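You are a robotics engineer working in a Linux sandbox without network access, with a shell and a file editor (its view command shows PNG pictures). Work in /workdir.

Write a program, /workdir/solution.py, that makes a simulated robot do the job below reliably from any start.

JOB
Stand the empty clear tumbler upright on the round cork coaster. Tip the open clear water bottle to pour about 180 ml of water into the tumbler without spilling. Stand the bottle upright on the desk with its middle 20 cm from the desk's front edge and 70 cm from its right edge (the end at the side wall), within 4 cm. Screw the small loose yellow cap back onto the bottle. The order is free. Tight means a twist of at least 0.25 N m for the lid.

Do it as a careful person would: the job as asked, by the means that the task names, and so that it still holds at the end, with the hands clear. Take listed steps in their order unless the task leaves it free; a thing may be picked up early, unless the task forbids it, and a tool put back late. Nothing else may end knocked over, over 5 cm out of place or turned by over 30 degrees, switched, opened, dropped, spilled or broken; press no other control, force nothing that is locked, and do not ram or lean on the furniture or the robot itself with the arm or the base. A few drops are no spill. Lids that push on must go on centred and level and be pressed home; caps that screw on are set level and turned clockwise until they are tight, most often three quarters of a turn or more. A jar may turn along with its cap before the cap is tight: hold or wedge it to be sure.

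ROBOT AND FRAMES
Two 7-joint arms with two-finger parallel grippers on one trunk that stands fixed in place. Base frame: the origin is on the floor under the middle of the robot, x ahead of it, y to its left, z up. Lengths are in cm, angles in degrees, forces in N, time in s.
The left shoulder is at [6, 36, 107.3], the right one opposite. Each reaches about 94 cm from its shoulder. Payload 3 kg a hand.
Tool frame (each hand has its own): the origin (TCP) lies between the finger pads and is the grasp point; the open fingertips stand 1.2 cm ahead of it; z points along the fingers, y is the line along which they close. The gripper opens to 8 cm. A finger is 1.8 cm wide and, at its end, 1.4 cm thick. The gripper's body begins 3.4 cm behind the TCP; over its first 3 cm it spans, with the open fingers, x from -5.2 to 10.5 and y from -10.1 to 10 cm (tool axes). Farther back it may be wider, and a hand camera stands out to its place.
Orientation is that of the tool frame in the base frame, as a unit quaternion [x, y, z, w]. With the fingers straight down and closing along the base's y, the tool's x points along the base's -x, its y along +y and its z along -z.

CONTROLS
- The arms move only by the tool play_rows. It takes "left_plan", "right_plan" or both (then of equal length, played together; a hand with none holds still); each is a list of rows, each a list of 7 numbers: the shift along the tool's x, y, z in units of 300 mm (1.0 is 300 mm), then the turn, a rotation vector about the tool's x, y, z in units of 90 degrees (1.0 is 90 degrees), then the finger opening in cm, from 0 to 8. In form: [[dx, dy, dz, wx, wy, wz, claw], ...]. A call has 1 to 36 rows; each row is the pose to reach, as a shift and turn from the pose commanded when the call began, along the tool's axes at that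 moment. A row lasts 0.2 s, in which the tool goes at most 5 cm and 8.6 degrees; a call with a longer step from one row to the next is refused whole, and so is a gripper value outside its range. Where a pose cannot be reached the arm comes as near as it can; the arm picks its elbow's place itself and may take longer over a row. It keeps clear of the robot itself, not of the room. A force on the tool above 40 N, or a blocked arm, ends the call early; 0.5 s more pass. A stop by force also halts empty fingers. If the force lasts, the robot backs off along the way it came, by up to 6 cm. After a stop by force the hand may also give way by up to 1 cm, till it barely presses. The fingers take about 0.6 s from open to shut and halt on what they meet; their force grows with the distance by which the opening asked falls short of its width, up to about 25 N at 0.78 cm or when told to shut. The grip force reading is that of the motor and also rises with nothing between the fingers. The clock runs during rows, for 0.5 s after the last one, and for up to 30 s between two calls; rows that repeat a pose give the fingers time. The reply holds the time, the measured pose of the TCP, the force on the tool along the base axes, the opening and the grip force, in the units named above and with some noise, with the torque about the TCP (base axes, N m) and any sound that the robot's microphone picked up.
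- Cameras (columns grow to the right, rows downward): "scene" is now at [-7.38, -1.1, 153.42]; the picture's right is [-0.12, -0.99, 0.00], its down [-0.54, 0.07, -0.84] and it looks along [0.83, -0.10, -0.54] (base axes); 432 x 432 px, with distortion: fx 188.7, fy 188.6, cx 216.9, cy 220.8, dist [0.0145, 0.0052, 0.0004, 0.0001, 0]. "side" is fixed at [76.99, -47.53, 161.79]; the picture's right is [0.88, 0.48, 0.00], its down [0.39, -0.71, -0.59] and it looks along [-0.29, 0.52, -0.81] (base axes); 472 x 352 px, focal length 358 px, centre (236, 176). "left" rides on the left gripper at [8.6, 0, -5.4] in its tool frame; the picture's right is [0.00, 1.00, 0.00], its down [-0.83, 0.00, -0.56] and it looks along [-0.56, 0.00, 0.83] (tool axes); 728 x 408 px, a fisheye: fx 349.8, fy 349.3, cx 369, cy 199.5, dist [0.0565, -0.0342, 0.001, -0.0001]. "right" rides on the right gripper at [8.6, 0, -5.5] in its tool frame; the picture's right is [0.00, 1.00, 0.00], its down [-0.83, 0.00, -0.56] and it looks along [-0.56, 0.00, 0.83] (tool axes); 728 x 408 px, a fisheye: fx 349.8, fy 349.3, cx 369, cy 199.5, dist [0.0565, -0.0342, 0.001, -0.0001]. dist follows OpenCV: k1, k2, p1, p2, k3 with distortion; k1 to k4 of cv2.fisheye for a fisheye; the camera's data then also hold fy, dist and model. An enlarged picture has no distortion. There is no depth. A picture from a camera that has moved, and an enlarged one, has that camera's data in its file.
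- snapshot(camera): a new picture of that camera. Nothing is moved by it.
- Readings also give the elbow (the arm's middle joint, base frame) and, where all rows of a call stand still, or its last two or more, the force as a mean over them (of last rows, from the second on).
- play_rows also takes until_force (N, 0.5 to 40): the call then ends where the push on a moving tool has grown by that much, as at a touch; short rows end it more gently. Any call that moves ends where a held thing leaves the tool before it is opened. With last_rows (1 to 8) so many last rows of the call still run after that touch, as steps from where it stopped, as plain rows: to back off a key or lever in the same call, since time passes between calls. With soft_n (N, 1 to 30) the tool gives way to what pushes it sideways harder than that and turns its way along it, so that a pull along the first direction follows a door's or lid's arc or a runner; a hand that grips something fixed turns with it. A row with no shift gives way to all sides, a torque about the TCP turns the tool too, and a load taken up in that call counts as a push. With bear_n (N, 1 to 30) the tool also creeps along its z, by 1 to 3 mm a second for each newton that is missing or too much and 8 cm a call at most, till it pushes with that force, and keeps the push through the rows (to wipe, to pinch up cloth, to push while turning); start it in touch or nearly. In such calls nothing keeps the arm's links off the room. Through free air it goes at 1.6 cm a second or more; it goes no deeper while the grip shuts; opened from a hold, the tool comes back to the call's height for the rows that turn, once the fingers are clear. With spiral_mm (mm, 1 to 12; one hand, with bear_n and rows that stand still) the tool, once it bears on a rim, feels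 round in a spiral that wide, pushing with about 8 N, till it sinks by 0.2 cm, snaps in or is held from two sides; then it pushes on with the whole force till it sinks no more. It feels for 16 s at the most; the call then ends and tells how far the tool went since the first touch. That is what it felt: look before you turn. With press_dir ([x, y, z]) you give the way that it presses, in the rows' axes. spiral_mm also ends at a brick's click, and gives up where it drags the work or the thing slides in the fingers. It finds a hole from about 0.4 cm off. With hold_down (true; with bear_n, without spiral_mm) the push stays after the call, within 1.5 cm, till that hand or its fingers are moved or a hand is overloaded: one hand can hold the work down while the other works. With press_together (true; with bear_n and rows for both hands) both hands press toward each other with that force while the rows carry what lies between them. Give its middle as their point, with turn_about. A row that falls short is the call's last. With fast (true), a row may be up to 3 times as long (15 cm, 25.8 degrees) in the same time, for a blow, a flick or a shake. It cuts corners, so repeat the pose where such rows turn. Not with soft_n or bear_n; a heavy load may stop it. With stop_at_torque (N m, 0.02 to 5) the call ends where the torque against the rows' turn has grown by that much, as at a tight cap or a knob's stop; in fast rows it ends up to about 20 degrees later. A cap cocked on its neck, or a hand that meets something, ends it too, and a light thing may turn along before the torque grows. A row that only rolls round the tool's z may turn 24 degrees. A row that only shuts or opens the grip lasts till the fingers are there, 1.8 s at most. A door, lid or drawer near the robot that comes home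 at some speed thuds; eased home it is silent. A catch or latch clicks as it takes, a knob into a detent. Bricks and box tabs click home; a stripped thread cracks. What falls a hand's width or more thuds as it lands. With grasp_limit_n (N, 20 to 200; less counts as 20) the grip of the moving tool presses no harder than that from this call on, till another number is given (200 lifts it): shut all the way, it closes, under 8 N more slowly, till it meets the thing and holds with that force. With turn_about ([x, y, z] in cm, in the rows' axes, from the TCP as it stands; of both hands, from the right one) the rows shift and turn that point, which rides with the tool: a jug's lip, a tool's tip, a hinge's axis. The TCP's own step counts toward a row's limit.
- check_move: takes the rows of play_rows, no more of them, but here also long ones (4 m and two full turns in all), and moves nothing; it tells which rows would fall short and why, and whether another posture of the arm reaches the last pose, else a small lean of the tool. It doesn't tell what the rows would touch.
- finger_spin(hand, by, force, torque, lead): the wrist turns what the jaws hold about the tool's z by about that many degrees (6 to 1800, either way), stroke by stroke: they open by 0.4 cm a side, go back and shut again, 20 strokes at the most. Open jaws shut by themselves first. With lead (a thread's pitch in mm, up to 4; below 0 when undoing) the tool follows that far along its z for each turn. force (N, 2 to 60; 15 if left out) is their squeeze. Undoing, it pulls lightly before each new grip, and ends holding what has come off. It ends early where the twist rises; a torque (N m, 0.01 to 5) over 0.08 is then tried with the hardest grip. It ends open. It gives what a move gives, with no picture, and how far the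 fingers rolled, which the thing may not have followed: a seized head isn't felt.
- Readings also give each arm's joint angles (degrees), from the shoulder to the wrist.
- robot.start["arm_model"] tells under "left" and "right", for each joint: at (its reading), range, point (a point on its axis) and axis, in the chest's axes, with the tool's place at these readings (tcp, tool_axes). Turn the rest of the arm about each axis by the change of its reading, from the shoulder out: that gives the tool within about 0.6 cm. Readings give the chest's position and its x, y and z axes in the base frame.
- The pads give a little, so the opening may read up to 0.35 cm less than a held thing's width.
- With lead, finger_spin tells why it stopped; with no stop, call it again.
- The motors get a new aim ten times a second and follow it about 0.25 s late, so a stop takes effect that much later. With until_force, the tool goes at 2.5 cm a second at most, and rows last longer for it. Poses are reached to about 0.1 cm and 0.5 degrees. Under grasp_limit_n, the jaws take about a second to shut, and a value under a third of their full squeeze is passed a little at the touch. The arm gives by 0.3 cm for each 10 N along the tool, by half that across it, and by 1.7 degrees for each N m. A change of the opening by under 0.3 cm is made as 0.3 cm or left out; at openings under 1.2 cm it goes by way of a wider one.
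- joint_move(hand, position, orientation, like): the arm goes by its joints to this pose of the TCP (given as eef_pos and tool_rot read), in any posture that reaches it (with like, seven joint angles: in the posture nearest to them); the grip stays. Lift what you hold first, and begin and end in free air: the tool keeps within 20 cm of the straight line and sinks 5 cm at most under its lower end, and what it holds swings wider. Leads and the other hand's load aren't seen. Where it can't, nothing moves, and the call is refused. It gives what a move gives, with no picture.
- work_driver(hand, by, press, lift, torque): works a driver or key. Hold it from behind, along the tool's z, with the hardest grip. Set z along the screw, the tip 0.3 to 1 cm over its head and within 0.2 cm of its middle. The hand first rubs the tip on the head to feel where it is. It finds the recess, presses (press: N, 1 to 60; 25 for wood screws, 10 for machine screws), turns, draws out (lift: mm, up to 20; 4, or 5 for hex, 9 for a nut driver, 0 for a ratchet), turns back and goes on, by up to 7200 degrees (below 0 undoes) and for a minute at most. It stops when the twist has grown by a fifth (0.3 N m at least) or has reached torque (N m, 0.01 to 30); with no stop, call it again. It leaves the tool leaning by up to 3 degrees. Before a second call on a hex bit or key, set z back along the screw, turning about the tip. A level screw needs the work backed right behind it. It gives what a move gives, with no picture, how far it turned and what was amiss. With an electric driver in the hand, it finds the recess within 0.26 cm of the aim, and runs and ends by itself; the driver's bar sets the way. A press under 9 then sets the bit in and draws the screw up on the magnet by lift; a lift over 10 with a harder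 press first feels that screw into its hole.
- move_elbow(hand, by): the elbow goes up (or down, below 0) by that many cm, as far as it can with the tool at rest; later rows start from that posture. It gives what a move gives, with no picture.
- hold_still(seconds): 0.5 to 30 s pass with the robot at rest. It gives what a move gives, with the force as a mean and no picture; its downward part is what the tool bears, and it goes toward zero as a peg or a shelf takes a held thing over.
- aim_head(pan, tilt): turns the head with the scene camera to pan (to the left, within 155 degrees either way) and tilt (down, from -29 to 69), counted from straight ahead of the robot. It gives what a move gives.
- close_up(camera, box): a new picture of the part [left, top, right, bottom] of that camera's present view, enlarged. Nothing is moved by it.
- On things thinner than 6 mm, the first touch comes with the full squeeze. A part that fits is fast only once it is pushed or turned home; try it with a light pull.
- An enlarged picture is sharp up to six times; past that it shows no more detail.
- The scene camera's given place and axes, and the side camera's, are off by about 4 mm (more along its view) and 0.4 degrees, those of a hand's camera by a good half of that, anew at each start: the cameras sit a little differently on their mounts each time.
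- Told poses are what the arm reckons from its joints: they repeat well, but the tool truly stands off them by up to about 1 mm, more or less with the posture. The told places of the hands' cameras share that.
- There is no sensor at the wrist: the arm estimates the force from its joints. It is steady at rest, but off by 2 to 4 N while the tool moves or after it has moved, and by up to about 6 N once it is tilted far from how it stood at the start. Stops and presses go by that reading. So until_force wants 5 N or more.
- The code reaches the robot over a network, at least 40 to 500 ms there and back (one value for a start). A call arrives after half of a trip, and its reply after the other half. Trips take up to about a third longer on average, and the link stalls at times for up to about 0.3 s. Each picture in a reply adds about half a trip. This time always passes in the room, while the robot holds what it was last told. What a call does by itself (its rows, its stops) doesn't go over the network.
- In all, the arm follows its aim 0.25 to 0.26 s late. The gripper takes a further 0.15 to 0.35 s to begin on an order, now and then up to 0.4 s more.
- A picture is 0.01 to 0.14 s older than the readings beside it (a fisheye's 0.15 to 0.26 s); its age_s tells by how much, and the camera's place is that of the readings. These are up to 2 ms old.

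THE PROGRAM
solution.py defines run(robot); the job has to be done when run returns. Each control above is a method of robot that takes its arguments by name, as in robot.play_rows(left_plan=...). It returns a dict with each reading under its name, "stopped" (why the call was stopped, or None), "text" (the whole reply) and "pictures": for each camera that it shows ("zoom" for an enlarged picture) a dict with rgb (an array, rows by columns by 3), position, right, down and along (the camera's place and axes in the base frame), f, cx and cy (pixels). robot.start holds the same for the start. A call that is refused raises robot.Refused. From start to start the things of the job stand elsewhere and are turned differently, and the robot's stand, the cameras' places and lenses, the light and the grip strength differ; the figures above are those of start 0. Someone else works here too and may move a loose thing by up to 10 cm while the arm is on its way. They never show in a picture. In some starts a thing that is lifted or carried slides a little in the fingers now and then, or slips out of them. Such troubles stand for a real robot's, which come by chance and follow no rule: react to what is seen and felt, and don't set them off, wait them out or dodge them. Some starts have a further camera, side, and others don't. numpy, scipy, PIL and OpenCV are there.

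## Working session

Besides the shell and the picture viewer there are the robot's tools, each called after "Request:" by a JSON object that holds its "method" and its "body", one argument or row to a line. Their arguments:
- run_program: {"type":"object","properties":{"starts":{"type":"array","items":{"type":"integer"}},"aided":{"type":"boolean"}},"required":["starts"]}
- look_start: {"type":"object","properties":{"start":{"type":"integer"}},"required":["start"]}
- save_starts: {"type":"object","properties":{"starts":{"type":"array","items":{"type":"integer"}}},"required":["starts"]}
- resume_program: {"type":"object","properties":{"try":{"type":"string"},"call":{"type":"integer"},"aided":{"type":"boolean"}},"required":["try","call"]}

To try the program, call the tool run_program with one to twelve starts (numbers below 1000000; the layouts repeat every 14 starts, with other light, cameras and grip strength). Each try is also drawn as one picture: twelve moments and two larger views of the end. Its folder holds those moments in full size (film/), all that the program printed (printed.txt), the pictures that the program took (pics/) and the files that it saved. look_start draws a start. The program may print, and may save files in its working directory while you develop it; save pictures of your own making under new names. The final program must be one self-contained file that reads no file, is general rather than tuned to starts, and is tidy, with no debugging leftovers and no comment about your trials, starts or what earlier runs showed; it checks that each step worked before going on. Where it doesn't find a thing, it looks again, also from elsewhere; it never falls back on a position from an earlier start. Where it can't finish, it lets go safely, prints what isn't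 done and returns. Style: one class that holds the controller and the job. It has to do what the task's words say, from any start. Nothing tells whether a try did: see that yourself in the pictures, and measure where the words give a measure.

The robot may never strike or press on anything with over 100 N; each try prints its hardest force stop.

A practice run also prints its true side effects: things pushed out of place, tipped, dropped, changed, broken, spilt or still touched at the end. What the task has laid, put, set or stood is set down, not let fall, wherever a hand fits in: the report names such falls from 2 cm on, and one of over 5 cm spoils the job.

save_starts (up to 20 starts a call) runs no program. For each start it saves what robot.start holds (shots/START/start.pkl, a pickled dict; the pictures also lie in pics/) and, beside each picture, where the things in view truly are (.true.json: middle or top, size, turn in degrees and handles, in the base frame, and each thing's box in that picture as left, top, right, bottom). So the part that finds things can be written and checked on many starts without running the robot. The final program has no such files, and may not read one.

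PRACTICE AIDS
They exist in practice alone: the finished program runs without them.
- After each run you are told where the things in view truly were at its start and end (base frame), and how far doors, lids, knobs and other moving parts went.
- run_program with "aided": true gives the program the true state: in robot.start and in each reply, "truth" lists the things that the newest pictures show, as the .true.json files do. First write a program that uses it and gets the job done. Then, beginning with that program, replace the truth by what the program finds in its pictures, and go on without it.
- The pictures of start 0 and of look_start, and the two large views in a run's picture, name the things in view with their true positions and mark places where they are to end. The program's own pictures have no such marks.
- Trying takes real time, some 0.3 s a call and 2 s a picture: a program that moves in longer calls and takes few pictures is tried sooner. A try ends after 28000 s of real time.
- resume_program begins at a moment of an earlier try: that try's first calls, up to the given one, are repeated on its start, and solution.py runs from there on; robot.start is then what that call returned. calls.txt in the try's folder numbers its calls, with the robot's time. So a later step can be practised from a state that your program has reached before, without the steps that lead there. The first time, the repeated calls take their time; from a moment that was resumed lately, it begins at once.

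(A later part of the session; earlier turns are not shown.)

```bash
cd /workdir; cat src/a_head.py src/b_vision.py
```

```text
"""Stand the tumbler on the coaster, pour 180 ml into it, cap the bottle and stand it at its place.

The right hand moves the tumbler, watches the pour, fits the cap and carries the closed bottle.
The left hand pours and holds the bottle against the twist. Things are found with the hand
cameras, and every move is first rehearsed on a model of the arms.

Units are cm, degrees and ml. A pose is [x, y, z, yaw, pitch, roll]: pitch 0 points the fingers
down, pitch 90 points them level toward yaw, and roll turns about the fingers.
"""
import itertools
import math

import cv2
import numpy as np
from scipy.spatial.transform import Rotation

# The job
POUR_ML = 180.0
GOAL_FROM_FRONT, GOAL_FROM_RIGHT, GOAL_TOLERANCE = 20.0, 70.0, 4.0
TIGHT_TORQUE = 0.38

# The things: heights count from each thing's foot
DESK_TOP = 75.0
COASTER_RADIUS, COASTER_HEIGHT = 5.0, 0.6
CAP_RADIUS, CAP_HEIGHT = 1.6, 1.32
RIM_RADIUS, TUMBLER_HEIGHT = 3.82, 9.2
TUMBLER_INSIDE = np.array([[1.1, 3.25], [9.2, 3.68]])  # height, radius
BOTTLE_RADIUS, BOTTLE_HEIGHT, MOUTH_RADIUS = 3.2, 21.3, 1.1
BOTTLE_INSIDE = np.array([[0.15, 2.6], [1.0, 3.12], [13.6, 3.12], [15, 2.9], [19.3, 1.15], [21.3, 1.1]])
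LABEL_LOW, LABEL_HIGH = 6.25, 11.1
COLLAR_RADIUS, COLLAR_LOW, COLLAR_HIGH = 1.6, 19.85, 20.2  # the yellow band under the thread
CAP_SEATED, CAP_TIGHT = 20.65, 20.38  # the cap's lower edge on the neck
THREAD_PITCH_MM = 3.2
OUTLINES = {  # stacked cylinders: radius, top
    "tumbler": [(4.0, TUMBLER_HEIGHT)],
    "bottle": [(3.25, 16.5), (2.3, 19.0), (1.7, 21.8)],
    "cap": [(CAP_RADIUS, CAP_HEIGHT)],
    "coaster": [(COASTER_RADIUS, COASTER_HEIGHT)],
}

# The handling
CAMERA_IN_TOOL, CAMERA_LEAN = np.array([8.6, 0.0, -5.45]), 34.0
FINGERTIP = 1.2
CARRY_HEIGHT = 2.2
CARRY_SPEED = 8.0
BOTTLE_GRIP_HEIGHT, BOTTLE_GRIP_SHORT = 8.0, 0.4
OPENINGS = {("right", "tumbler"): 3.4, ("right", "cap"): 5.0, ("right", "bottle"): 6.0, ("left", "bottle"): 8.0}
GRIPPED = {("right", "tumbler"): (0.15, 1.0), ("right", "cap"): (2.7, 3.4), ("right", "bottle"): (2.7, 3.5),
           ("left", "bottle"): (5.6, 6.6)}
YAWS = {"left": range(-110, 11, 5), "right": range(-100, 221, 10)}
CLUTTER_FROM_FRONT, CLUTTER_HEIGHT = 48.0, 25.0  # the back of the desk is kept clear of
REST = {"left": np.array([60.0, 30.0, 120.0, -15.0, 0.0, 0.0]), "right": np.array([60.0, -24.0, 118.0, 15.0, 0.0, 0.0])}
SIDE_GRIP_POSE = np.array([66.0, 34.0, 116.0, -45.0, 90.0, 180.0])
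SIDE_GRIP_POSTURE = [-80.0, 30.0, 90.0, 125.0, 135.0, 30.0, 20.0]
PARKING_Y = -34.0
LIP_SHORT = 0.6  # the stream leaves the lip this far before the tumbler's middle
WATCH_DIP = 20.0
POUR_SLACK = 7.0
FIRST_TURN = 100.0
ATTEMPTS, ROUNDS = 5, 8

UP = np.array([0.0, 0.0, 1.0])
NO_ARM = np.array([[0.0, 0.0, -100.0, 0.0]])
OTHER = {"left": "right", "right": "left"}


class Setback(Exception):
    """A step did not work out and has to be tried again from a safe state."""


def turn_of(pose):
    """Rotation matrices of one or more poses."""
    pose = np.asarray(pose, float)
    angles = pose[..., 3:].reshape(-1, 3) * [1, -1, 1] + [0, 180, 0]
    return Rotation.from_euler("ZYZ", angles, degrees=True).as_matrix().reshape(pose.shape[:-1] + (3, 3))


def pose_with(point, in_tool, yaw, pitch, roll=0.0):
    """The pose that brings a point which rides with the tool to the given point."""
    pose = np.array([0.0, 0.0, 0.0, yaw, pitch, roll])
    pose[:3] = point - turn_of(pose) @ np.asarray(in_tool, float)
    return pose


def shifted(pose, shift):
    return pose + np.concatenate([shift, np.zeros(3)])


def heading(yaw):
    return np.array([math.cos(math.radians(yaw)), math.sin(math.radians(yaw)), 0.0])


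def circle(count):
    angle = np.arange(count) * 2 * math.pi / count
    return np.stack([np.cos(angle), np.sin(angle), np.zeros(count)], axis=1)


def apart(a, b):
    """Distance along the desk."""
    return np.linalg.norm(np.asarray(a)[..., :2] - np.asarray(b)[..., :2], axis=-1)


def hand_balls(opening):
    """The gripper, its camera and the wrist as rows of x, y, z, radius; the four finger balls come first."""
    balls = [(0, side * (opening / 2 + out), z, radius)
             for side in (-1, 1) for out, z, radius in ((0.7, 0.2, 1.0), (1.1, -2.0, 1.4))]
    balls += [(5.3 * x, 10.2 * y, z, 0) for x, y, _ in circle(16) for z in (-3.4, -7.0, -10.0)]
    balls += [(x, y, -3.4, 0) for x in (-2.5, 2.5) for y in (-5.5, -2, 2, 5.5)]
    balls += [(x, y, z, 0) for x in (7.0, 11.0) for y in (-1.5, 1.5) for z in (-4.0, -8.0)]
    balls += [(0, -5.2, -8, 4.6), (0, 5.2, -8, 4.6), (9, 0, -6.2, 2.0), (0, 0, -13.5, 5.0),
              (4.5, 0, -13.0, 4.2), (0, 0, -20.7, 5.8)]
    return np.array(balls, float)


def thing_balls(name):
    """An upright thing as rows of x, y, z, radius, about the middle of its foot."""
    radius, height = OUTLINES[name][0][0], OUTLINES[name][-1][1]
    balls = [(*(radius * point), 0) for point in circle(10)]
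    for z in np.arange(radius, height, 2.5):
        balls.append((0, 0, z, next(r for r, top in OUTLINES[name] if z <= top)))
    return np.array(balls, float)


def tumbler_volume(level):
    """Water in the tumbler when its surface stands that high over the foot."""
    floor, low = TUMBLER_INSIDE[0]
    high = np.interp(level, *TUMBLER_INSIDE.T)
    return math.pi * max(level - floor, 0.0) * (low * low + low * high + high * high) / 3


def bottle_capacity(tilt):
    """The most water that stays in the bottle at that tilt."""
    z = np.linspace(BOTTLE_INSIDE[0, 0], BOTTLE_HEIGHT, 200)
    radius = np.interp(z, *BOTTLE_INSIDE.T)
    surface = np.clip((MOUTH_RADIUS - (BOTTLE_HEIGHT - z) / math.tan(math.radians(tilt))) / radius, -1, 1)
    area = radius ** 2 * (np.arccos(surface) - surface * np.sqrt(1 - surface ** 2))
    return float(area.sum() * (z[1] - z[0]))



def arc(radius, height, first, last, count=16):
    """Part of a circle about a thing's axis, as rows of: toward the camera, across, up."""
    angle = np.radians(np.linspace(first, last, count))
    return np.stack([radius * np.cos(angle), radius * np.sin(angle), np.full(count, height)], axis=1)


def flank(radius, side, low, high):
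    """The left or right outline of a cylinder, in the same terms."""
    return np.linspace(*[[0.12 * radius, side * radius, z] for z in (low, high)[::side]], 6)


# What each thing looks like: channel, kind of contour, its points, its breadth and a clear contrast.
CAP_CUES = [("yellow", "edge", arc(1.5, 1.27, 100, 260), 0.15, 0.15),
            ("yellow", "edge", arc(1.52, 0.07, -80, 80), 0.15, 0.15)]
COLLAR_CUES = [("yellow", "line", arc(1.48, 20.05, -90, 90), 0.35, 0.1)]
LABEL_CUES = [("green", "line", arc(3.2, 11.0, -65, 65), 0.4, 0.03),
              ("green", "edge", arc(3.2, 6.25, -65, 65), 0.12, 0.05),
              ("yellow", "rise", flank(3.2, 1, 8.0, 10.8), 0.35, 0.05),
              ("yellow", "rise", flank(3.2, -1, 8.0, 10.8), 0.35, 0.05)]
CUES = {
    "cap": CAP_CUES,
    "bottle": COLLAR_CUES + LABEL_CUES,
    "tumbler": [("dark", "line", arc(RIM_RADIUS, 9.1, 0, 350, 36), 0.35, 0.15)],
    "coaster": [("speckle", "edge", arc(5.0, 0.5, 0, 345, 24), 1.0, 0.4),
                ("speckle", "area", arc(2.5, 0.6, 0, 315, 8), 1.0, 0.4),
                ("green", "rise", arc(5.0, 0.6, 100, 260), 0.35, 0.02),
                ("dark", "edge", arc(5.0, 0.0, -80, 80), 0.3, 0.1)],
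}


def project(picture, points):
    """The pixels at which points of the base frame appear."""
    axes = np.array([picture["right"], picture["down"], picture["along"]], np.float32)
    x, y, z = np.moveaxis((points - picture["position"]).astype(np.float32) @ axes.T, -1, 0)
    if picture.get("model") == "fisheye":
        radius = np.hypot(x, y) + 1e-6
        angle = np.minimum(np.arctan2(radius, z), 1.3)
        scale = angle * np.polyval(np.float32([*picture["dist"][::-1], 1]), angle * angle) / radius
    else:
        scale = 1 / np.maximum(z, 1e-3)
    return np.stack([picture["cx"] + picture["f"] * scale * x,
                     picture["cy"] + picture.get("fy", picture["f"]) * scale * y], axis=-1)


def sample(image, pixels):
    """Values of an image at a grid of pixels; not a number outside it."""
    parts = [cv2.remap(image, part, None, cv2.INTER_LINEAR, borderValue=(np.nan,) * 3)
             for part in np.array_split(pixels.astype(np.float32), 1 + len(pixels) // 30000)]
    return np.concatenate(parts)


def channel(picture, name):
    """A picture's yellowness, greenness, darkness or speckle; all of them are blind to shade."""
    if name not in picture:
        rgb = cv2.GaussianBlur(picture["rgb"].astype(np.float32), (0, 0), max(0.6, picture["f"] / 900)) + 8
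        red, green, blue = np.moveaxis(rgb, -1, 0)
        if name == "yellow":
            picture[name] = 1 - blue / np.minimum(red, green)
        elif name == "green":
            picture[name] = (green - red) / (green + red)
        elif name == "dark":
            picture[name] = -np.log(red + green + blue)
        else:
            energy = np.log(np.maximum(cv2.cornerMinEigenVal(channel(picture, "dark"), 5), 1e-7)) / 2
            warm = (channel(picture, "yellow") > 0.17) & (channel(picture, "green") < -0.05)
            picture[name] = cv2.GaussianBlur(np.clip(energy - np.median(energy[warm]), 0, 1.5) * warm, (0, 0), 1.5)
    return picture[name]


def match(picture, cues, feet):
    """How well the picture shows a thing's contours if it stands at each of the feet, from 0 to 1."""
    sight = picture["position"] - feet
    toward = sight * [1, 1, 0] / apart(picture["position"], feet)[:, None]
    axes = np.stack([toward, np.cross(UP, toward), np.broadcast_to(UP, feet.shape)], axis=1)
    scores = []
    for name, kind, contour, breadth, clear in cues:
        image, pixels = channel(picture, name), project(picture, feet[:, None] + contour @ axes)
        outward = np.gradient(pixels, axis=1)[..., ::-1] * np.float32([-1, 1])
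        size = np.maximum(1.3, breadth * picture["f"] / np.linalg.norm(sight - UP * contour[0, 2], axis=1))
        outward *= (size[:, None] / (np.linalg.norm(outward, axis=2) + 1e-6))[..., None]
        inner, outer = sample(image, pixels - outward), sample(image, pixels + outward)
        if kind == "line":
            contrast = sample(image, pixels) - np.maximum(inner, outer)
        else:
            contrast = {"edge": inner - outer, "rise": outer - inner, "area": inner}[kind]
        contrast = np.nan_to_num(contrast).clip(-clear / 2, None)
        scores.append(contrast / (np.abs(contrast) + clear))
    return np.hstack(scores).mean(axis=1)


def grid(middle, reach, step):
    """Points that fill a box about the middle."""
    lines = [np.arange(-math.ceil(half / step), math.ceil(half / step) + 1) * step for half in reach]
    return middle + np.stack(np.meshgrid(*lines, indexing="ij"), axis=-1).reshape(-1, 3)


def best_foot(pictures, cues, feet, step, fine=0.04):
    """The foot, among those given and the finer points near them, at which the pictures show the contours best."""
    spread = np.ptp(feet, axis=0) > 0
    while True:
        scores = sum(match(picture, cues, feet) for picture in pictures)
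        if step < fine * 1.5:
            return feet[np.argmax(scores)], scores.max()
        feet = np.vstack([grid(foot, spread * step, step / 2) for foot in feet[np.argsort(-scores)[:8]]])
        step /= 2
```

```bash
cd /workdir; cat src/c_control.py
```

```text
class PouringJob:
    """The controller of the two arms and the job that they do."""

    def __init__(self, robot):
        self.robot = robot
        self.state = robot.start
        self.random = np.random.default_rng(0)
        self.arm = {hand: self.arm_geometry(hand) for hand in OTHER}
        self.pose = {hand: np.array([*self.state[hand + "_eef_pos"], 0.0, 0.0, 0.0]) for hand in OTHER}
        self.commanded = {hand: self.measured(hand) for hand in OTHER}
        self.claw = {hand: 8.0 for hand in OTHER}
        self.load = {hand: None for hand in OTHER}  # name, and foot and axes in the tool frame
        self.place = {}  # the middle of the foot of each thing that stands on the desk
        self.front, self.goal = 0.0, None
        self.poured = 0.0
        self.cap_is_tight = False

    # Model of the arms

    def arm_geometry(self, hand):
        """Joints of an arm in the base frame, and the balls that stand for its forearm."""
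        model = self.state["arm_model"][hand]
        chest, axes = np.array(self.state["chest position"]), np.array(self.state["chest axes"])
        points, spin = chest + np.array(model["point"]) @ axes, np.array(model["axis"]) @ axes
        spin /= np.linalg.norm(spin, axis=1, keepdims=True)
        limits = np.array(model["range"], float)
        limits[3, 0] = 27.0  # the elbow is straight there
        elbow, wrist = points[3], points[4]
        housing = spin[5] * (1 if hand == "right" else -1)
        back = (elbow - wrist) / np.linalg.norm(elbow - wrist)
        forearm = [(*(wrist + back * b + housing * h), radius) for b, h, radius in
                   ((0, 0, 6), (0, 7.5, 5.5), (9, 7.5, 4.5), (17, 4, 5.5), (25, 0, 7), (39, 0, 9))]
        return {"at": np.array(model["at"]), "points": points, "spin": spin, "limits": limits,
                "tcp": chest + np.array(model["tcp"]) @ axes,
                "axes": self.measured(hand)[1], "forearm": np.array(forearm)}

    def kinematics(self, hand, joints):
        """For rows of joint angles: the TCP, the tool's axes, the Jacobian and the forearm's balls."""
        arm = self.arm[hand]
        turn, shift = np.tile(np.eye(3), (len(joints), 1, 1)), np.zeros((len(joints), 3))
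        points, spins, forearm = [], [], None
        for i, (point, spin) in enumerate(zip(arm["points"], arm["spin"])):
            points.append(turn @ point + shift)
            spins.append(turn @ spin)
            turn = turn @ Rotation.from_rotvec(np.outer(joints[:, i] - arm["at"][i], spin), degrees=True).as_matrix()
            shift = points[-1] - turn @ point
            if i == 4:
                forearm = arm["forearm"][:, :3] @ turn.swapaxes(1, 2) + shift[:, None]
        tcp = turn @ arm["tcp"] + shift
        points, spins = np.stack(points, 1), np.stack(spins, 1)
        jacobian = np.concatenate([np.cross(spins, tcp[:, None] - points), 30 * spins], axis=2).swapaxes(1, 2)
        return tcp, turn @ arm["axes"], jacobian, forearm

    def follow(self, hand, joints, poses, rounds=2):
        """Joint angles that reach the poses with the least motion, as the arm itself does, and what they miss by."""
        goal, limits = turn_of(poses), self.arm[hand]["limits"]
        for remaining in range(rounds, -1, -1):
            tcp, axes, jacobian, _ = self.kinematics(hand, joints)
            error = np.hstack([poses[:, :3] - tcp, 30 * Rotation.from_matrix(goal @ axes.swapaxes(1, 2)).as_rotvec()])
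            if not remaining:
                return joints, np.linalg.norm(error, axis=1)
            gain = np.linalg.solve(jacobian @ jacobian.swapaxes(1, 2) + 0.3 * np.eye(6), error[..., None])
            step = np.degrees(jacobian.swapaxes(1, 2) @ gain)[..., 0]
            step /= np.maximum(1, np.abs(step).max(axis=1, keepdims=True) / 15)
            joints = np.clip(joints + step, limits[:, 0], limits[:, 1])

    def body(self, hand, joints, load, opening):
        """Centres and radii of the balls of a hand, its forearm and, last, its load."""
        tcp, axes, _, forearm = self.kinematics(hand, joints)
        own = hand_balls(opening)
        centres = [own[:, :3] @ axes.swapaxes(1, 2) + tcp[:, None], forearm]
        radii = [own[:, 3], self.arm[hand]["forearm"][:, 3]]
        if load:
            name, foot, thing_axes = load
            balls = thing_balls(name)
            centres.append((balls[:, :3] @ thing_axes.T + foot) @ axes.swapaxes(1, 2) + tcp[:, None])
            radii.append(balls[:, 3])
        return np.concatenate(centres, axis=1), np.concatenate(radii), len(own) + forearm.shape[1]

    def arm_balls(self, hand, joints=None):
        """The solid balls of an arm, by default as it stands, for the other arm to keep clear of."""
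        joints = self.joints(hand) if joints is None else joints
        carried = self.load[hand] if self.load[hand] and self.load[hand][0] not in self.place else None
        centres, radii, _ = self.body(hand, joints[None], carried, self.claw[hand])
        return np.column_stack([centres[0], radii])[radii > 0]

    def clearance(self, centres, radii, own, things, other_arm):
        """The least gap of each body to the desk, the things on it and the other arm."""
        x, y, z = centres[..., 0], centres[..., 1], centres[..., 2] - DESK_TOP
        desk = np.hypot(np.maximum(self.front - x, 0), np.maximum(z, 0)) - radii
        back = np.maximum(self.front + CLUTTER_FROM_FRONT - x, z - CLUTTER_HEIGHT) - radii
        gaps = [desk[:, 4:own].min(axis=1) + 0.3, back.min(axis=1) + 2]
        for name, foot in things.items():
            beside = np.hypot(x - foot[0], y - foot[1])
            for radius, top in OUTLINES[name]:
                over = z + DESK_TOP - foot[2] - top
                gaps.append((np.maximum(beside - radius, over * (3 if top < 2 else 1)) - radii).min(axis=1))
        solid = radii > 0
        between = np.linalg.norm(centres[:, solid, None] - other_arm[:, :3], axis=3)
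        gaps.append((between - radii[solid, None] - other_arm[:, 3]).min(axis=(1, 2)) - 2)
        return np.min(gaps, axis=0)

    def rehearse(self, hand, paths, ignore=(), jump=True, load=None, opening=None, other_arm=None):
        """Costs of candidate paths (infinite where one does not work) and the joint angles at their ends.

        With jump, the way to a path's first pose only settles the posture and is not checked.
        """
        paths = np.asarray(paths, float)
        count, limits = len(paths), self.arm[hand]["limits"]
        start, joints = np.tile(self.pose[hand], (count, 1)), np.tile(self.joints(hand), (count, 1))
        load = load or self.load[hand]
        opening = self.claw[hand] if opening is None else opening
        other_arm = self.arm_balls(OTHER[hand]) if other_arm is None else other_arm
        things = {name: foot for name, foot in self.place.items() if name not in ignore}
        works, margin, gap = np.ones(count, bool), np.full(count, np.inf), np.full(count, np.inf)
        for leg in range(paths.shape[1]):
            way = paths[:, leg] - start
            checked = leg > 0 or not jump
            size = max(np.linalg.norm(way[:, :3], axis=1).max() / 2.5, np.abs(way[:, 3:]).sum(axis=1).max() / 8)
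            steps = max(1, math.ceil(size if checked else size / 2))
            for step in range(1, steps + 1):
                live = np.flatnonzero(works)
                if not len(live):
                    break
                poses = start[live] + way[live] * step / steps
                angles, miss = self.follow(hand, joints[live], poses, 2 if step < steps else 4)
                joints[live] = angles
                if checked or step == steps:
                    room = np.minimum(angles - limits[:, 0], limits[:, 1] - angles).min(axis=1)
                    free = self.clearance(*self.body(hand, angles, load, opening), things, other_arm)
                    margin[live], gap[live] = np.minimum(margin[live], room), np.minimum(gap[live], free)
                    works[live] = (miss < 0.4) & (room > 3) & (free > 0.4)
            start = paths[:, leg]
        cost = 2 * (np.maximum(25 - margin, 0) / 20) ** 2 + 3 * (np.maximum(4 - gap, 0) / 3.5) ** 2
        return np.where(works, cost, np.inf), joints

    # Moves

    def measured(self, hand):
        return np.array(self.state[hand + "_eef_pos"]), Rotation.from_quat(self.state[hand + "_tool_rot"]).as_matrix()

    def joints(self, hand):
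        return np.array(self.state[hand + "_joint angles"])

    def resume_from_reading(self, hand):
        """Take over the pose in which the robot itself has left a hand."""
        position, axes = self.commanded[hand] = self.measured(hand)
        pose = self.pose[hand] = np.concatenate([position, self.pose[hand][3:]])
        if pose[4] == 0:
            pose[3] += Rotation.from_matrix(axes @ turn_of(pose).T).as_rotvec(degrees=True)[2]

    def play(self, hand, poses, **options):
        """Run through the poses in one call; tells why it was stopped, if it was."""
        poses = np.asarray(poses, float)
        position, axes = self.commanded[hand]
        shifts = (poses[:, :3] - position) @ axes / 30
        turns = Rotation.from_matrix(axes.T @ turn_of(poses)).as_rotvec(degrees=True) / 90
        rows = np.column_stack([shifts, turns, np.full(len(poses), self.claw[hand])])
        self.state = self.robot.play_rows(**{hand + "_plan": rows.tolist()}, **options)
        position, axes = self.measured(hand)
        poses = np.vstack([self.pose[hand], poses])
        errors = Rotation.from_matrix(axes @ turn_of(poses).swapaxes(1, 2)).as_rotvec()
        misses = np.linalg.norm(poses[:, :3] - position, axis=1) + 20 * np.linalg.norm(errors, axis=1)
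        stopped = self.state["stopped"] or ("the arm fell short" if misses[-1] > 1.5 else None)
        if stopped or "bear_n" in options:
            self.pose[hand] = poses[np.argmin(misses)]
            self.resume_from_reading(hand)
        else:
            # Readings jitter and commands drift: the belief lies between the two.
            self.pose[hand] = poses[-1]
            self.commanded[hand] = (poses[-1, :3] + 0.4 * (position - poses[-1, :3]),
                                    Rotation.from_rotvec(0.4 * errors[-1]).as_matrix() @ turn_of(poses[-1]))
        return stopped

    def move(self, hand, goal, speed=15.0, turn_rate=26.0):
        """A straight, eased move."""
        start = self.pose[hand]
        way = goal - start
        count = max(2, math.ceil(5 * max(np.linalg.norm(way[:3]) / speed, np.abs(way[3:]).sum() / turn_rate)))
        parts = math.ceil(count / 36)
        time = np.linspace(0, 1, math.ceil(count / parts) + 1)[1:]
        for part in range(parts):
            stopped = self.play(hand, start + np.outer((part + time * time * (3 - 2 * time)) / parts, way))
            if stopped:
                raise Setback(stopped)

    def feel(self, hand, goal, speed=2.0, force=6.0):
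        """A slow move that ends at a touch; tells whether there was one."""
        start = self.pose[hand]
        count = min(36, max(2, math.ceil(5 * np.linalg.norm((goal - start)[:3]) / speed)))
        return bool(self.play(hand, np.linspace(start, goal, count + 1)[1:], until_force=force))

    def feel_down(self, hand, height, speed=1.5):
        """Lower the TCP toward a height; an early touch counts only if it is felt twice. Tells the height left."""
        goal, before = self.pose[hand].copy(), np.inf
        goal[2] = height
        while self.feel(hand, goal, speed):
            left = self.pose[hand][2] - height
            if left < 0.6 or before - left < 0.3:
                break
            before = left
        return self.pose[hand][2] - height

    def travel(self, hand, goal, **options):
        if not self.try_travel(hand, goal, **options):
            raise Setback(f"the {hand} hand finds no clear way")

    def try_travel(self, hand, goal, ignore=(), speed=15.0, climb=25.0):
        """Go to a pose by the cheapest clear way that rises by climb at the most; tells whether there is one."""
        start = self.pose[hand]
        paths = [[start, start, goal]]
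        for height in max(start[2], goal[2]) + np.linspace(0, climb, 6):
            paths.append([shifted(end, UP * (height - end[2])) for end in (start, goal)] + [goal])
        fair = self.rehearse(hand, [[start], [goal]], ignore)[0].max() + 0.7
        for more in (0, 150, 400):
            paths += [self.detour(start, goal, climb) for _ in range(more)]
            cost, _ = self.rehearse(hand, paths, ignore, jump=False)
            if cost.min() < fair:
                break
        if not np.isfinite(cost.min()):
            return False
        legs = np.diff(np.array([[start] + path for path in paths]), axis=1)
        for pose in paths[np.argmin(cost + np.linalg.norm(legs[..., :3], axis=2).sum(axis=1) / 30)]:
            if np.abs(pose - self.pose[hand]).max() > 0.02:
                self.move(hand, pose, speed)
        return True

    def detour(self, start, goal, climb):
        """A path to the goal by way of two random poses."""
        spread = self.random.uniform(3, 16)
        path = [start + (goal - start) * share for share in np.sort(self.random.uniform(-0.3, 1.3, 2)).clip(0, 1)]
        for pose in path:
            pose[[0, 1, 3]] += self.random.normal(0, spread, 3)
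            pose[2] += self.random.uniform(0, climb) * self.random.integers(2)
        return path + [goal]

    def set_claw(self, hand, opening):
        """Open or shut the fingers and wait for them; tells the opening that they reach."""
        self.claw[hand] = opening
        self.state = self.robot.play_rows(**{hand + "_plan": [[0, 0, 0, 0, 0, 0, opening]] * 5})
        return self.state[hand + "_opening"]
```

```bash
cd /workdir; cat src/e_handle.py src/f_job.py src/g_rest.py
```

```text
    # Taking things and putting them down

    def grips(self, hand, name):
        """Ways to hold a thing, as pitch, roll and the load that the hand then has."""
        if hand == "left":
            ways = [(90, 180, [BOTTLE_GRIP_SHORT, 0, -BOTTLE_GRIP_HEIGHT])]
        elif name == "bottle":
            ways = [(pitch, 0, [0, 0, -CAP_TIGHT - 0.4]) for pitch in (0, 12, 24)]
        elif name == "cap":
            ways = [(pitch, 0, [0, 0, -heading(pitch) @ [FINGERTIP, 0.9, 0] - 0.15]) for pitch in (0, 12, 21)]
        else:
            ways = [(pitch, 0, [0, side * (RIM_RADIUS - 0.1), depth - TUMBLER_HEIGHT]) for side in (-1, 1)
                    for pitch, depth in ((0, 2.1), (10, 1.9), (-10, 1.9), (20, 1.4), (-20, 1.4), (25, 1.1))]
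        axes = [turn_of([0, 0, 0, 0, pitch, roll]).T for pitch, roll, _ in ways]
        return [(pitch, roll, (name, back @ foot, back)) for (pitch, roll, foot), back in zip(ways, axes)]

    def stand_offs(self, hand, name, grip):
        """The poses on the way in to a grip, from each of which the thing is looked at."""
        if hand == "left":
            return [shifted(grip, UP * up - heading(grip[3]) * back) for back, up in ((13, 12), (7, 0))]
        return [shifted(grip, UP * up) for up in ((10, 3) if name == "cap" else (13, 4.5))]

    def plan_put(self, hand, grip, spots, ignore=()):
        """Poses that stand a load on the spots, with their costs."""
        pitch, roll, load = grip
        poses = np.array([pose_with(spot, load[1], yaw, pitch, roll) for spot in spots for yaw in YAWS[hand]])
        paths = [[self.stand_offs(hand, load[0], pose)[-1], shifted(pose, UP * CARRY_HEIGHT), pose] for pose in poses]
        return poses, self.rehearse(hand, paths, (load[0], *ignore), load=load, opening=OPENINGS[hand, load[0]])[0]

    def plan_take(self, hand, name, spots=None, ignore=(), level=False):
        """The best cost, grip and way in for taking a thing, so that it can also be stood on one of the spots."""
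        best = (np.inf, None, None)
        for grip in self.grips(hand, name)[:1 if level else None]:
            pitch, roll, load = grip
            poses = [pose_with(self.place[name], load[1], yaw, pitch, roll) for yaw in YAWS[hand]]
            paths = np.array([self.stand_offs(hand, name, pose) + [pose] for pose in poses])
            cost, _ = self.rehearse(hand, paths, (name, *ignore), opening=OPENINGS[hand, name])
            cost += np.abs(paths[:, 0, 3] - self.pose[hand][3]) / 200 + abs(pitch) % 90 / 40
            if spots is not None and cost.min() < best[0]:
                cost += self.plan_put(hand, grip, spots, ignore)[1].min()
            if cost.min() < best[0]:
                best = (cost.min(), grip, paths[np.argmin(cost)])
        return best

    def take(self, hand, name, spots=None, ignore=(), level=False):
        """Close in on a thing, looking at it on the way, and grip it."""
        for _ in range(ATTEMPTS):
            _, grip, path = self.plan_take(hand, name, spots, ignore, level)
            if grip is None:
                raise Setback(f"the {hand} hand can't get at the {name}")
            self.travel(hand, path[0])
            if self.close_in(hand, name, path):
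                break
        else:
            raise Setback(f"the {name} does not stay in one place")
        low, high = GRIPPED[hand, name]
        if not low < self.set_claw(hand, 0.0) < high:
            self.set_claw(hand, OPENINGS[hand, name])
            self.back_off(hand, name)
            raise Setback(f"the grip missed the {name}")
        position, axes = self.measured(hand)
        foot = axes.T @ (self.place.pop(name) - position)
        self.load[hand] = (name, np.array([foot[0], grip[2][1][1], foot[2]]), grip[2][2])

    def close_in(self, hand, name, path):
        """Follow the way in, corrected by each look; tells whether the thing was still there."""
        planned = self.place[name]
        self.set_claw(hand, OPENINGS[hand, name])
        for stage in (1, 2):
            seen = self.look(hand, name)
            shift = self.place[name] - planned
            if not seen or np.linalg.norm(shift) > 2.0:
                self.move(hand, path[0])
                if not seen:
                    self.search(name)
                return False
            if stage == 1:
                self.move(hand, shifted(path[1], shift), speed=10)
        way = path[-1, :3] - path[-2, :3]
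        self.move(hand, shifted(path[-1], shift - way * 0.8), speed=6)
        if hand == "left":
            self.move(hand, shifted(path[-1], shift), speed=4)
        elif self.feel_down(hand, path[-1, 2] + shift[2]) > 0.5:
            self.move(hand, path[0])
            return False
        return True

    def holds(self, hand):
        name = self.load[hand][0]
        low, high = GRIPPED[hand, name]
        return low < self.state[hand + "_opening"] < high

    def foot_of_load(self, hand):
        position, axes = self.measured(hand)
        return position + axes @ self.load[hand][1]

    def lift(self, hand):
        """Raise the load just clear of the desk and make sure that it came along."""
        self.move(hand, shifted(self.pose[hand], UP * (DESK_TOP + CARRY_HEIGHT - self.foot_of_load(hand)[2])), speed=3)
        if not self.holds(hand):
            raise Setback(f"the {self.load[hand][0]} slipped out")

    def carry(self, hand, spots, extra=0.0, ignore=()):
        """Carry the load low over the desk to the best of the spots; tells that spot."""
        _, _, _, yaw, pitch, roll = self.pose[hand]
        poses, cost = self.plan_put(hand, (pitch, roll, self.load[hand]), spots, ignore)
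        cost += np.repeat(np.broadcast_to(extra, len(spots)), len(YAWS[hand])) + np.abs(poses[:, 3] - yaw) / 100
        for choice in np.argsort(cost)[:4]:
            if np.isfinite(cost[choice]):
                spot = spots[choice // len(YAWS[hand])]
                if self.carry_to(hand, shifted(poses[choice], UP * (DESK_TOP + CARRY_HEIGHT - spot[2]))):
                    return spot
        raise Setback(f"there is no way to carry the {self.load[hand][0]} to its place")

    def carry_to(self, hand, goal):
        """Travel with the load, as low as the things in the way allow; tells whether there was a way."""
        return any(self.try_travel(hand, goal, speed=CARRY_SPEED, climb=climb) for climb in (0.0, 12.0))

    def set_down(self, hand, height):
        """Lower the load until it stands on a surface at that height."""
        self.feel_down(hand, self.pose[hand][2] - (self.foot_of_load(hand)[2] - height) - 0.5)
        if not self.holds(hand):
            raise Setback(f"the {self.load[hand][0]} slipped out")
        self.place[self.load[hand][0]] = np.array([*self.foot_of_load(hand)[:2], height])

    def let_go(self, hand):
        name = self.load[hand][0]
        self.set_claw(hand, OPENINGS[hand, name])
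        self.load[hand] = None
        self.back_off(hand, name)

    def back_off(self, hand, name):
        """Draw the open fingers straight away from a thing, then farther where there is room."""
        far, near = self.stand_offs(hand, name, self.pose[hand])
        self.move(hand, near, speed=6)
        self.try_travel(hand, far)

    # The steps of the job

    def free_spots(self, xs, ys, gap, apart_from):
        """Points on the desk, xs counted from its front edge, that keep a gap to the given things."""
        spots = [np.array([self.front + x, y, DESK_TOP]) for x in xs for y in ys]
        return [spot for spot in spots
                if all(apart(spot, self.place[name]) > gap for name in apart_from if name in self.place)]

    def park_cap(self, needed):
        """Lay the cap before the right shoulder, clear of the coaster and of the left arm's work."""
        others = ("tumbler", "coaster", "bottle")
        if self.place["cap"][1] < PARKING_Y + 8 and self.plan_take("right", "cap", level=True)[0] < 3 \
                and apart(self.place["cap"], self.place["coaster"]) > 13:
            return
        spots = self.free_spots((8, 14, 20), PARKING_Y + np.array([4, -2, -8, -14]), 14, others)
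        spots = sorted(spots, key=lambda spot: apart(spot, [self.front + 12, PARKING_Y]))[:4]
        if not needed and (not spots or self.plan_take("right", "cap", spots)[0] > 4.5):
            return
        if self.load["left"]:
            self.let_go("left")
            self.rest("left")
        self.take("right", "cap", spots)
        self.lift("right")
        self.carry("right", spots, extra=np.arange(len(spots)) * 0.2)
        self.set_down("right", DESK_TOP)
        self.let_go("right")

    def tumbler_is_placed(self):
        return apart(self.place["tumbler"], self.place["coaster"]) < 1.2

    def place_tumbler(self):
        if self.tumbler_is_placed():
            return
        if not self.cap_is_tight:
            self.park_cap(needed=False)
        self.look("left")
        self.take("right", "tumbler", [self.place["coaster"] + UP * COASTER_HEIGHT], ignore=("coaster",))
        self.lift("right")
        for _ in range(ATTEMPTS):
            self.look("left")
            spot = self.carry("right", [self.place["coaster"] + UP * COASTER_HEIGHT], ignore=("coaster",))
            self.look("right", "coaster") or self.look("left", "coaster")
            if apart(spot, self.place["coaster"]) < 2.0:
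                break
        self.move("right", shifted(self.pose["right"], (self.place["coaster"] - self.foot_of_load("right")) * [1, 1, 0]))
        self.set_down("right", DESK_TOP + COASTER_HEIGHT)
        self.let_go("right")
        if not (self.look("right", "tumbler", "coaster") and self.tumbler_is_placed()):
            raise Setback("the tumbler is not seen in the middle of the coaster")

    def turn_left_hand_level(self):
        """Swing the left wrist over, high above the desk, into the posture for gripping from the side."""
        if self.pose["left"][4] != 0:
            return
        self.travel("left", np.array([*REST["left"][:3], 0.0, 0.0, 0.0]))
        orientation = Rotation.from_matrix(turn_of(SIDE_GRIP_POSE)).as_quat()
        self.state = self.robot.joint_move(hand="left", position=SIDE_GRIP_POSE[:3].tolist(),
                                           orientation=orientation.tolist(), like=SIDE_GRIP_POSTURE)
        self.pose["left"] = SIDE_GRIP_POSE.copy()
        self.resume_from_reading("left")
        if self.state["stopped"]:
            raise Setback(self.state["stopped"])

    def rest(self, hand):
        """Take a hand up and aside, to where its camera overlooks the desk."""
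        self.travel(hand, SIDE_GRIP_POSE if hand == "left" and self.pose[hand][4] != 0 else REST[hand])

    def pouring_pose(self, yaw, way, tilt):
        """The left hand's pose with the bottle tilted toward the tumbler; way 1 tips it to the hand's right."""
        _, foot, axes = self.load["left"]
        forward = heading(yaw - 90 * way)
        lip = foot + axes[:, 2] * BOTTLE_HEIGHT + [0, way * MOUTH_RADIUS, 0]
        pose = pose_with(self.place["tumbler"] - forward * LIP_SHORT, lip, yaw, 90, 180 + way * max(tilt, 55))
        cos, sin, _ = heading(tilt)
        hanging = max(-foot[0] * cos + BOTTLE_RADIUS * sin, math.hypot(10.2 * sin, 5.3 * cos))
        over_rim = self.place["tumbler"][2] + TUMBLER_HEIGHT + 3.0 - (lip[0] - 3.0) * cos
        pose[2], pose[5] = max(DESK_TOP + CARRY_HEIGHT + hanging, over_rim), 180 + way * tilt
        return pose

    def plan_pour(self):
        """From which side to pour, and the right hand's pose for watching the level meanwhile."""
        sides = list(itertools.product(YAWS["left"], (1, -1)))
        paths = np.array([[self.pouring_pose(*side, tilt) for tilt in (0, 30, 55, 75, 95)] for side in sides])
        cost, tilted = self.rehearse("left", paths, ("tumbler", "coaster"), other_arm=NO_ARM)
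        _, upright = self.rehearse("left", paths[:, :1], other_arm=NO_ARM)
        cost += [(way < 0) * 1.5 + abs(yaw - self.pose["left"][3]) / 150 for yaw, way in sides]
        target = self.place["tumbler"] + UP * 6.0
        views = np.array([pose_with(target - reach * (heading(yaw) * math.cos(dip) - UP * math.sin(dip)),
                                    CAMERA_IN_TOOL, yaw, 90 - CAMERA_LEAN - WATCH_DIP + 4)
                          for yaw in range(-30, 150, 10) for reach in (24, 29, 35)
                          for dip in [math.radians(WATCH_DIP)]])
        eyes = views[:, :3] + turn_of(views) @ CAMERA_IN_TOOL
        sights = eyes[:, None] + (target - eyes)[:, None] * np.linspace(0, 1, 12)[:, None]
        best = (np.inf, None, None)
        for choice in np.argsort(cost)[:5]:
            if cost[choice] < best[0]:
                pouring = self.arm_balls("left", tilted[choice])
                busy = np.vstack([pouring, self.arm_balls("left", upright[choice]), self.arm_balls("left")])
                total = cost[choice] + self.rehearse("right", views[:, None], other_arm=busy)[0]
                blocking = pouring[np.linalg.norm(pouring[:, :3] - target, axis=1) > 9]
                open_by = (np.linalg.norm(sights[:, :, None] - blocking[:, :3], axis=3) - blocking[:, 3]).min(axis=(1, 2))
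                total += np.where(open_by < 4.5, np.inf, apart(eyes, target) / 20)
                total += (1 + turn_of(views)[:, :2, 2] @ heading(sides[choice][0] - 90 * sides[choice][1])[:2] / 0.6) / 2
                if total.min() < best[0]:
                    best = (total.min(), sides[choice], views[np.argmin(total)])
        if best[1] is None:
            raise Setback("no pose is found to pour from")
        return best[1:]

    def pour_water(self):
        if self.poured > POUR_ML - POUR_SLACK:
            return
        self.park_cap(needed=False)
        self.rest("right")
        self.look("right")
        self.turn_left_hand_level()
        self.take("left", "bottle")
        side, view = self.plan_pour()
        self.travel("right", view)
        if not self.look("right", "tumbler") or not self.tumbler_is_placed():
            raise Setback("the tumbler is not seen on the coaster")
        self.lift("left")
        if not self.carry_to("left", self.pouring_pose(*side, 0)):
            raise Setback("there is no way to carry the bottle to the tumbler")
        self.pour(side)
        self.rest("right")
        self.stand_bottle_for_capping()

    def tilt_to(self, side, tilt, rate):
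        """Turn the bottle along its pouring path at that many degrees a second."""
        now = (self.pose["left"][5] - 180) * side[1]
        count = min(36, max(1, math.ceil(abs(tilt - now) / rate * 5)))
        poses = np.array([self.pouring_pose(*side, angle) for angle in np.linspace(now, tilt, count + 1)[1:]])
        stopped = self.play("left", poses)
        if stopped:
            raise Setback(stopped)

    def stand_bottle_for_capping(self):
        """Stand the bottle where both hands reach it well; the left hand keeps hold of it."""
        spots = self.free_spots((6, 10, 14, 18, 22), range(-22, 16, 4), 11.5, ("coaster", "tumbler", "cap"))
        above = [[pose_with(spot + UP * height, [0, 0, 0], 20, 0) for height in (23, 19)] for spot in spots]
        extra = self.rehearse("right", above, other_arm=NO_ARM)[0]
        self.carry("left", spots, extra + apart(np.array(spots), self.foot_of_load("left")) / 30)
        self.set_down("left", DESK_TOP)

    def bottle_is_placed(self):
        return apart(self.place["bottle"], self.goal) < GOAL_TOLERANCE - 0.5

    def place_bottle(self):
        if self.bottle_is_placed():
            return
        if self.load["left"]:
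            self.let_go("left")
        self.rest("left")
        offsets = np.vstack([[0, 0, 0]] + [radius * circle(8) for radius in (1.2, 2.4, 3.2)])
        spots = [spot for spot in self.goal + offsets
                 if apart(spot, self.place["coaster"]) > COASTER_RADIUS + BOTTLE_RADIUS + 0.3]
        spots = spots[:1 if apart(self.goal, self.place["tumbler"]) > 9 else 6]
        self.take("right", "bottle", spots)
        self.lift("right")
        self.carry("right", spots, extra=apart(np.array(spots), self.goal), ignore=("coaster",))
        self.set_down("right", DESK_TOP)
        self.let_go("right")
        if not (self.look("right", "bottle") and self.bottle_is_placed()):
            raise Setback("the bottle is not seen at its place")


    def fit_cap(self):
        if self.cap_is_tight:
            return
        self.park_cap(needed=True)
        if not self.load["left"]:
            self.turn_left_hand_level()
            self.take("left", "bottle")
            self.lift("left")
            self.stand_bottle_for_capping()
        self.set_claw("left", OPENINGS["left", "bottle"])
        self.set_claw("left", 0.0)
        if not self.holds("left"):
            raise Setback("the left hand has lost the bottle")
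        self.take("right", "cap", level=True)
        self.lift("right")
        self.bring_cap_over_neck()
        self.seat_cap()
        self.screw_cap()
        self.let_go("right")
        self.cap_is_tight = True

    def bring_cap_over_neck(self):
        """Carry the cap low to the bottle, then up over it, with room for the wrist to turn clockwise."""
        over = self.place["bottle"] + UP * (BOTTLE_HEIGHT + 2.0)
        poses = np.array([pose_with(over, self.load["right"][1], yaw, 0) for yaw in YAWS["right"]])
        turn = np.array([0, 0, 0, FIRST_TURN, 0, 0])
        cost, _ = self.rehearse("right", [[pose, shifted(pose, -UP * 2.5), shifted(pose, -UP * 2.5) - turn] for pose in poses], ("bottle",))
        pose = poses[np.argmin(cost + np.abs(poses[:, 3] - self.pose["right"][3]) / 200)]
        if not np.isfinite(cost.min()) or not self.try_travel("right", pose, speed=12):
            raise Setback("there is no way to bring the cap over the bottle")
        if not self.holds("right"):
            raise Setback("the cap slipped out")

    def seat_cap(self):
        """Centre the cap over the neck by sight and let it down until it drops over the thread."""
        for _ in range(ATTEMPTS):
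            for height in (BOTTLE_HEIGHT + 0.8, BOTTLE_HEIGHT + 0.4):
                self.move("right", shifted(self.pose["right"], UP * height - self.cap_on_bottle()), speed=3)
            self.feel_down("right", self.pose["right"][2] - (height - CAP_SEATED) - 0.3, speed=0.8)
            if self.cap_on_bottle()[2] > CAP_SEATED + 0.3:
                self.play("right", [self.pose["right"]] * 10, bear_n=8, spiral_mm=4)
            if self.cap_on_bottle()[2] < CAP_SEATED + 0.3:
                return
            self.move("right", shifted(self.pose["right"], UP), speed=3)
        raise Setback("the cap does not drop over the neck")

    def screw_cap(self):
        turn = np.array([0, 0, 0, FIRST_TURN, 0, 0])
        self.play("right", np.linspace(self.pose["right"], self.pose["right"] - turn, 17)[1:], bear_n=5, stop_at_torque=0.3)
        self.cap_on_bottle()
        self.state = self.robot.finger_spin(hand="right", by=720, lead=THREAD_PITCH_MM, torque=TIGHT_TORQUE, force=25)
        print(self.state["text"][-130:].replace("\n", " | "))
        self.resume_from_reading("right")
        self.claw["right"] = OPENINGS["right", "cap"]
        self.cap_on_bottle()

    def free_hands(self):
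        """Stand down whatever a hand still holds and take both hands clear."""
        for hand in ("right", "left"):
            if self.load[hand]:
                name = self.load[hand][0]
                if self.holds(hand) and name not in self.place:
                    foot = self.foot_of_load(hand)
                    spots = self.free_spots(range(6, 30, 4), range(-44, 30, 4), 11.0, tuple(OUTLINES))
                    spots = sorted(spots, key=lambda spot: apart(spot, foot))[:12]
                    self.carry(hand, spots, apart(np.array(spots), foot) / 10)
                    self.set_down(hand, DESK_TOP)
                self.let_go(hand)
            self.rest(hand)

    def open_points(self):
        """What is still to do, as far as was last seen."""
        seen = all(name in self.place for name in ("tumbler", "coaster", "bottle"))
        done = {"stand the tumbler on the coaster": seen and self.tumbler_is_placed(),
                "pour the water": self.poured > POUR_ML - POUR_SLACK,
                "screw the cap on": self.cap_is_tight,
                "stand the bottle at its place": seen and self.bottle_is_placed()}
        return [point for point, is_done in done.items() if not is_done]

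    def work(self):
        """Do what is still open; after a setback, begin again with free hands and a new look at the desk."""
        for rounds_left in range(ROUNDS, -1, -1):
            try:
                self.free_hands()
                self.survey()
                if not rounds_left or not self.open_points():
                    break
                for step in (self.place_tumbler, self.pour_water, self.fit_cap, self.place_bottle):
                    step()
            except (Setback, self.robot.Refused) as setback:
                print("Setback:", setback)
        print("Not done: " + ", ".join(self.open_points()) if self.open_points() else f"Done, with {self.poured:.0f} ml")


def run(robot):
    PouringJob(robot).work()
```

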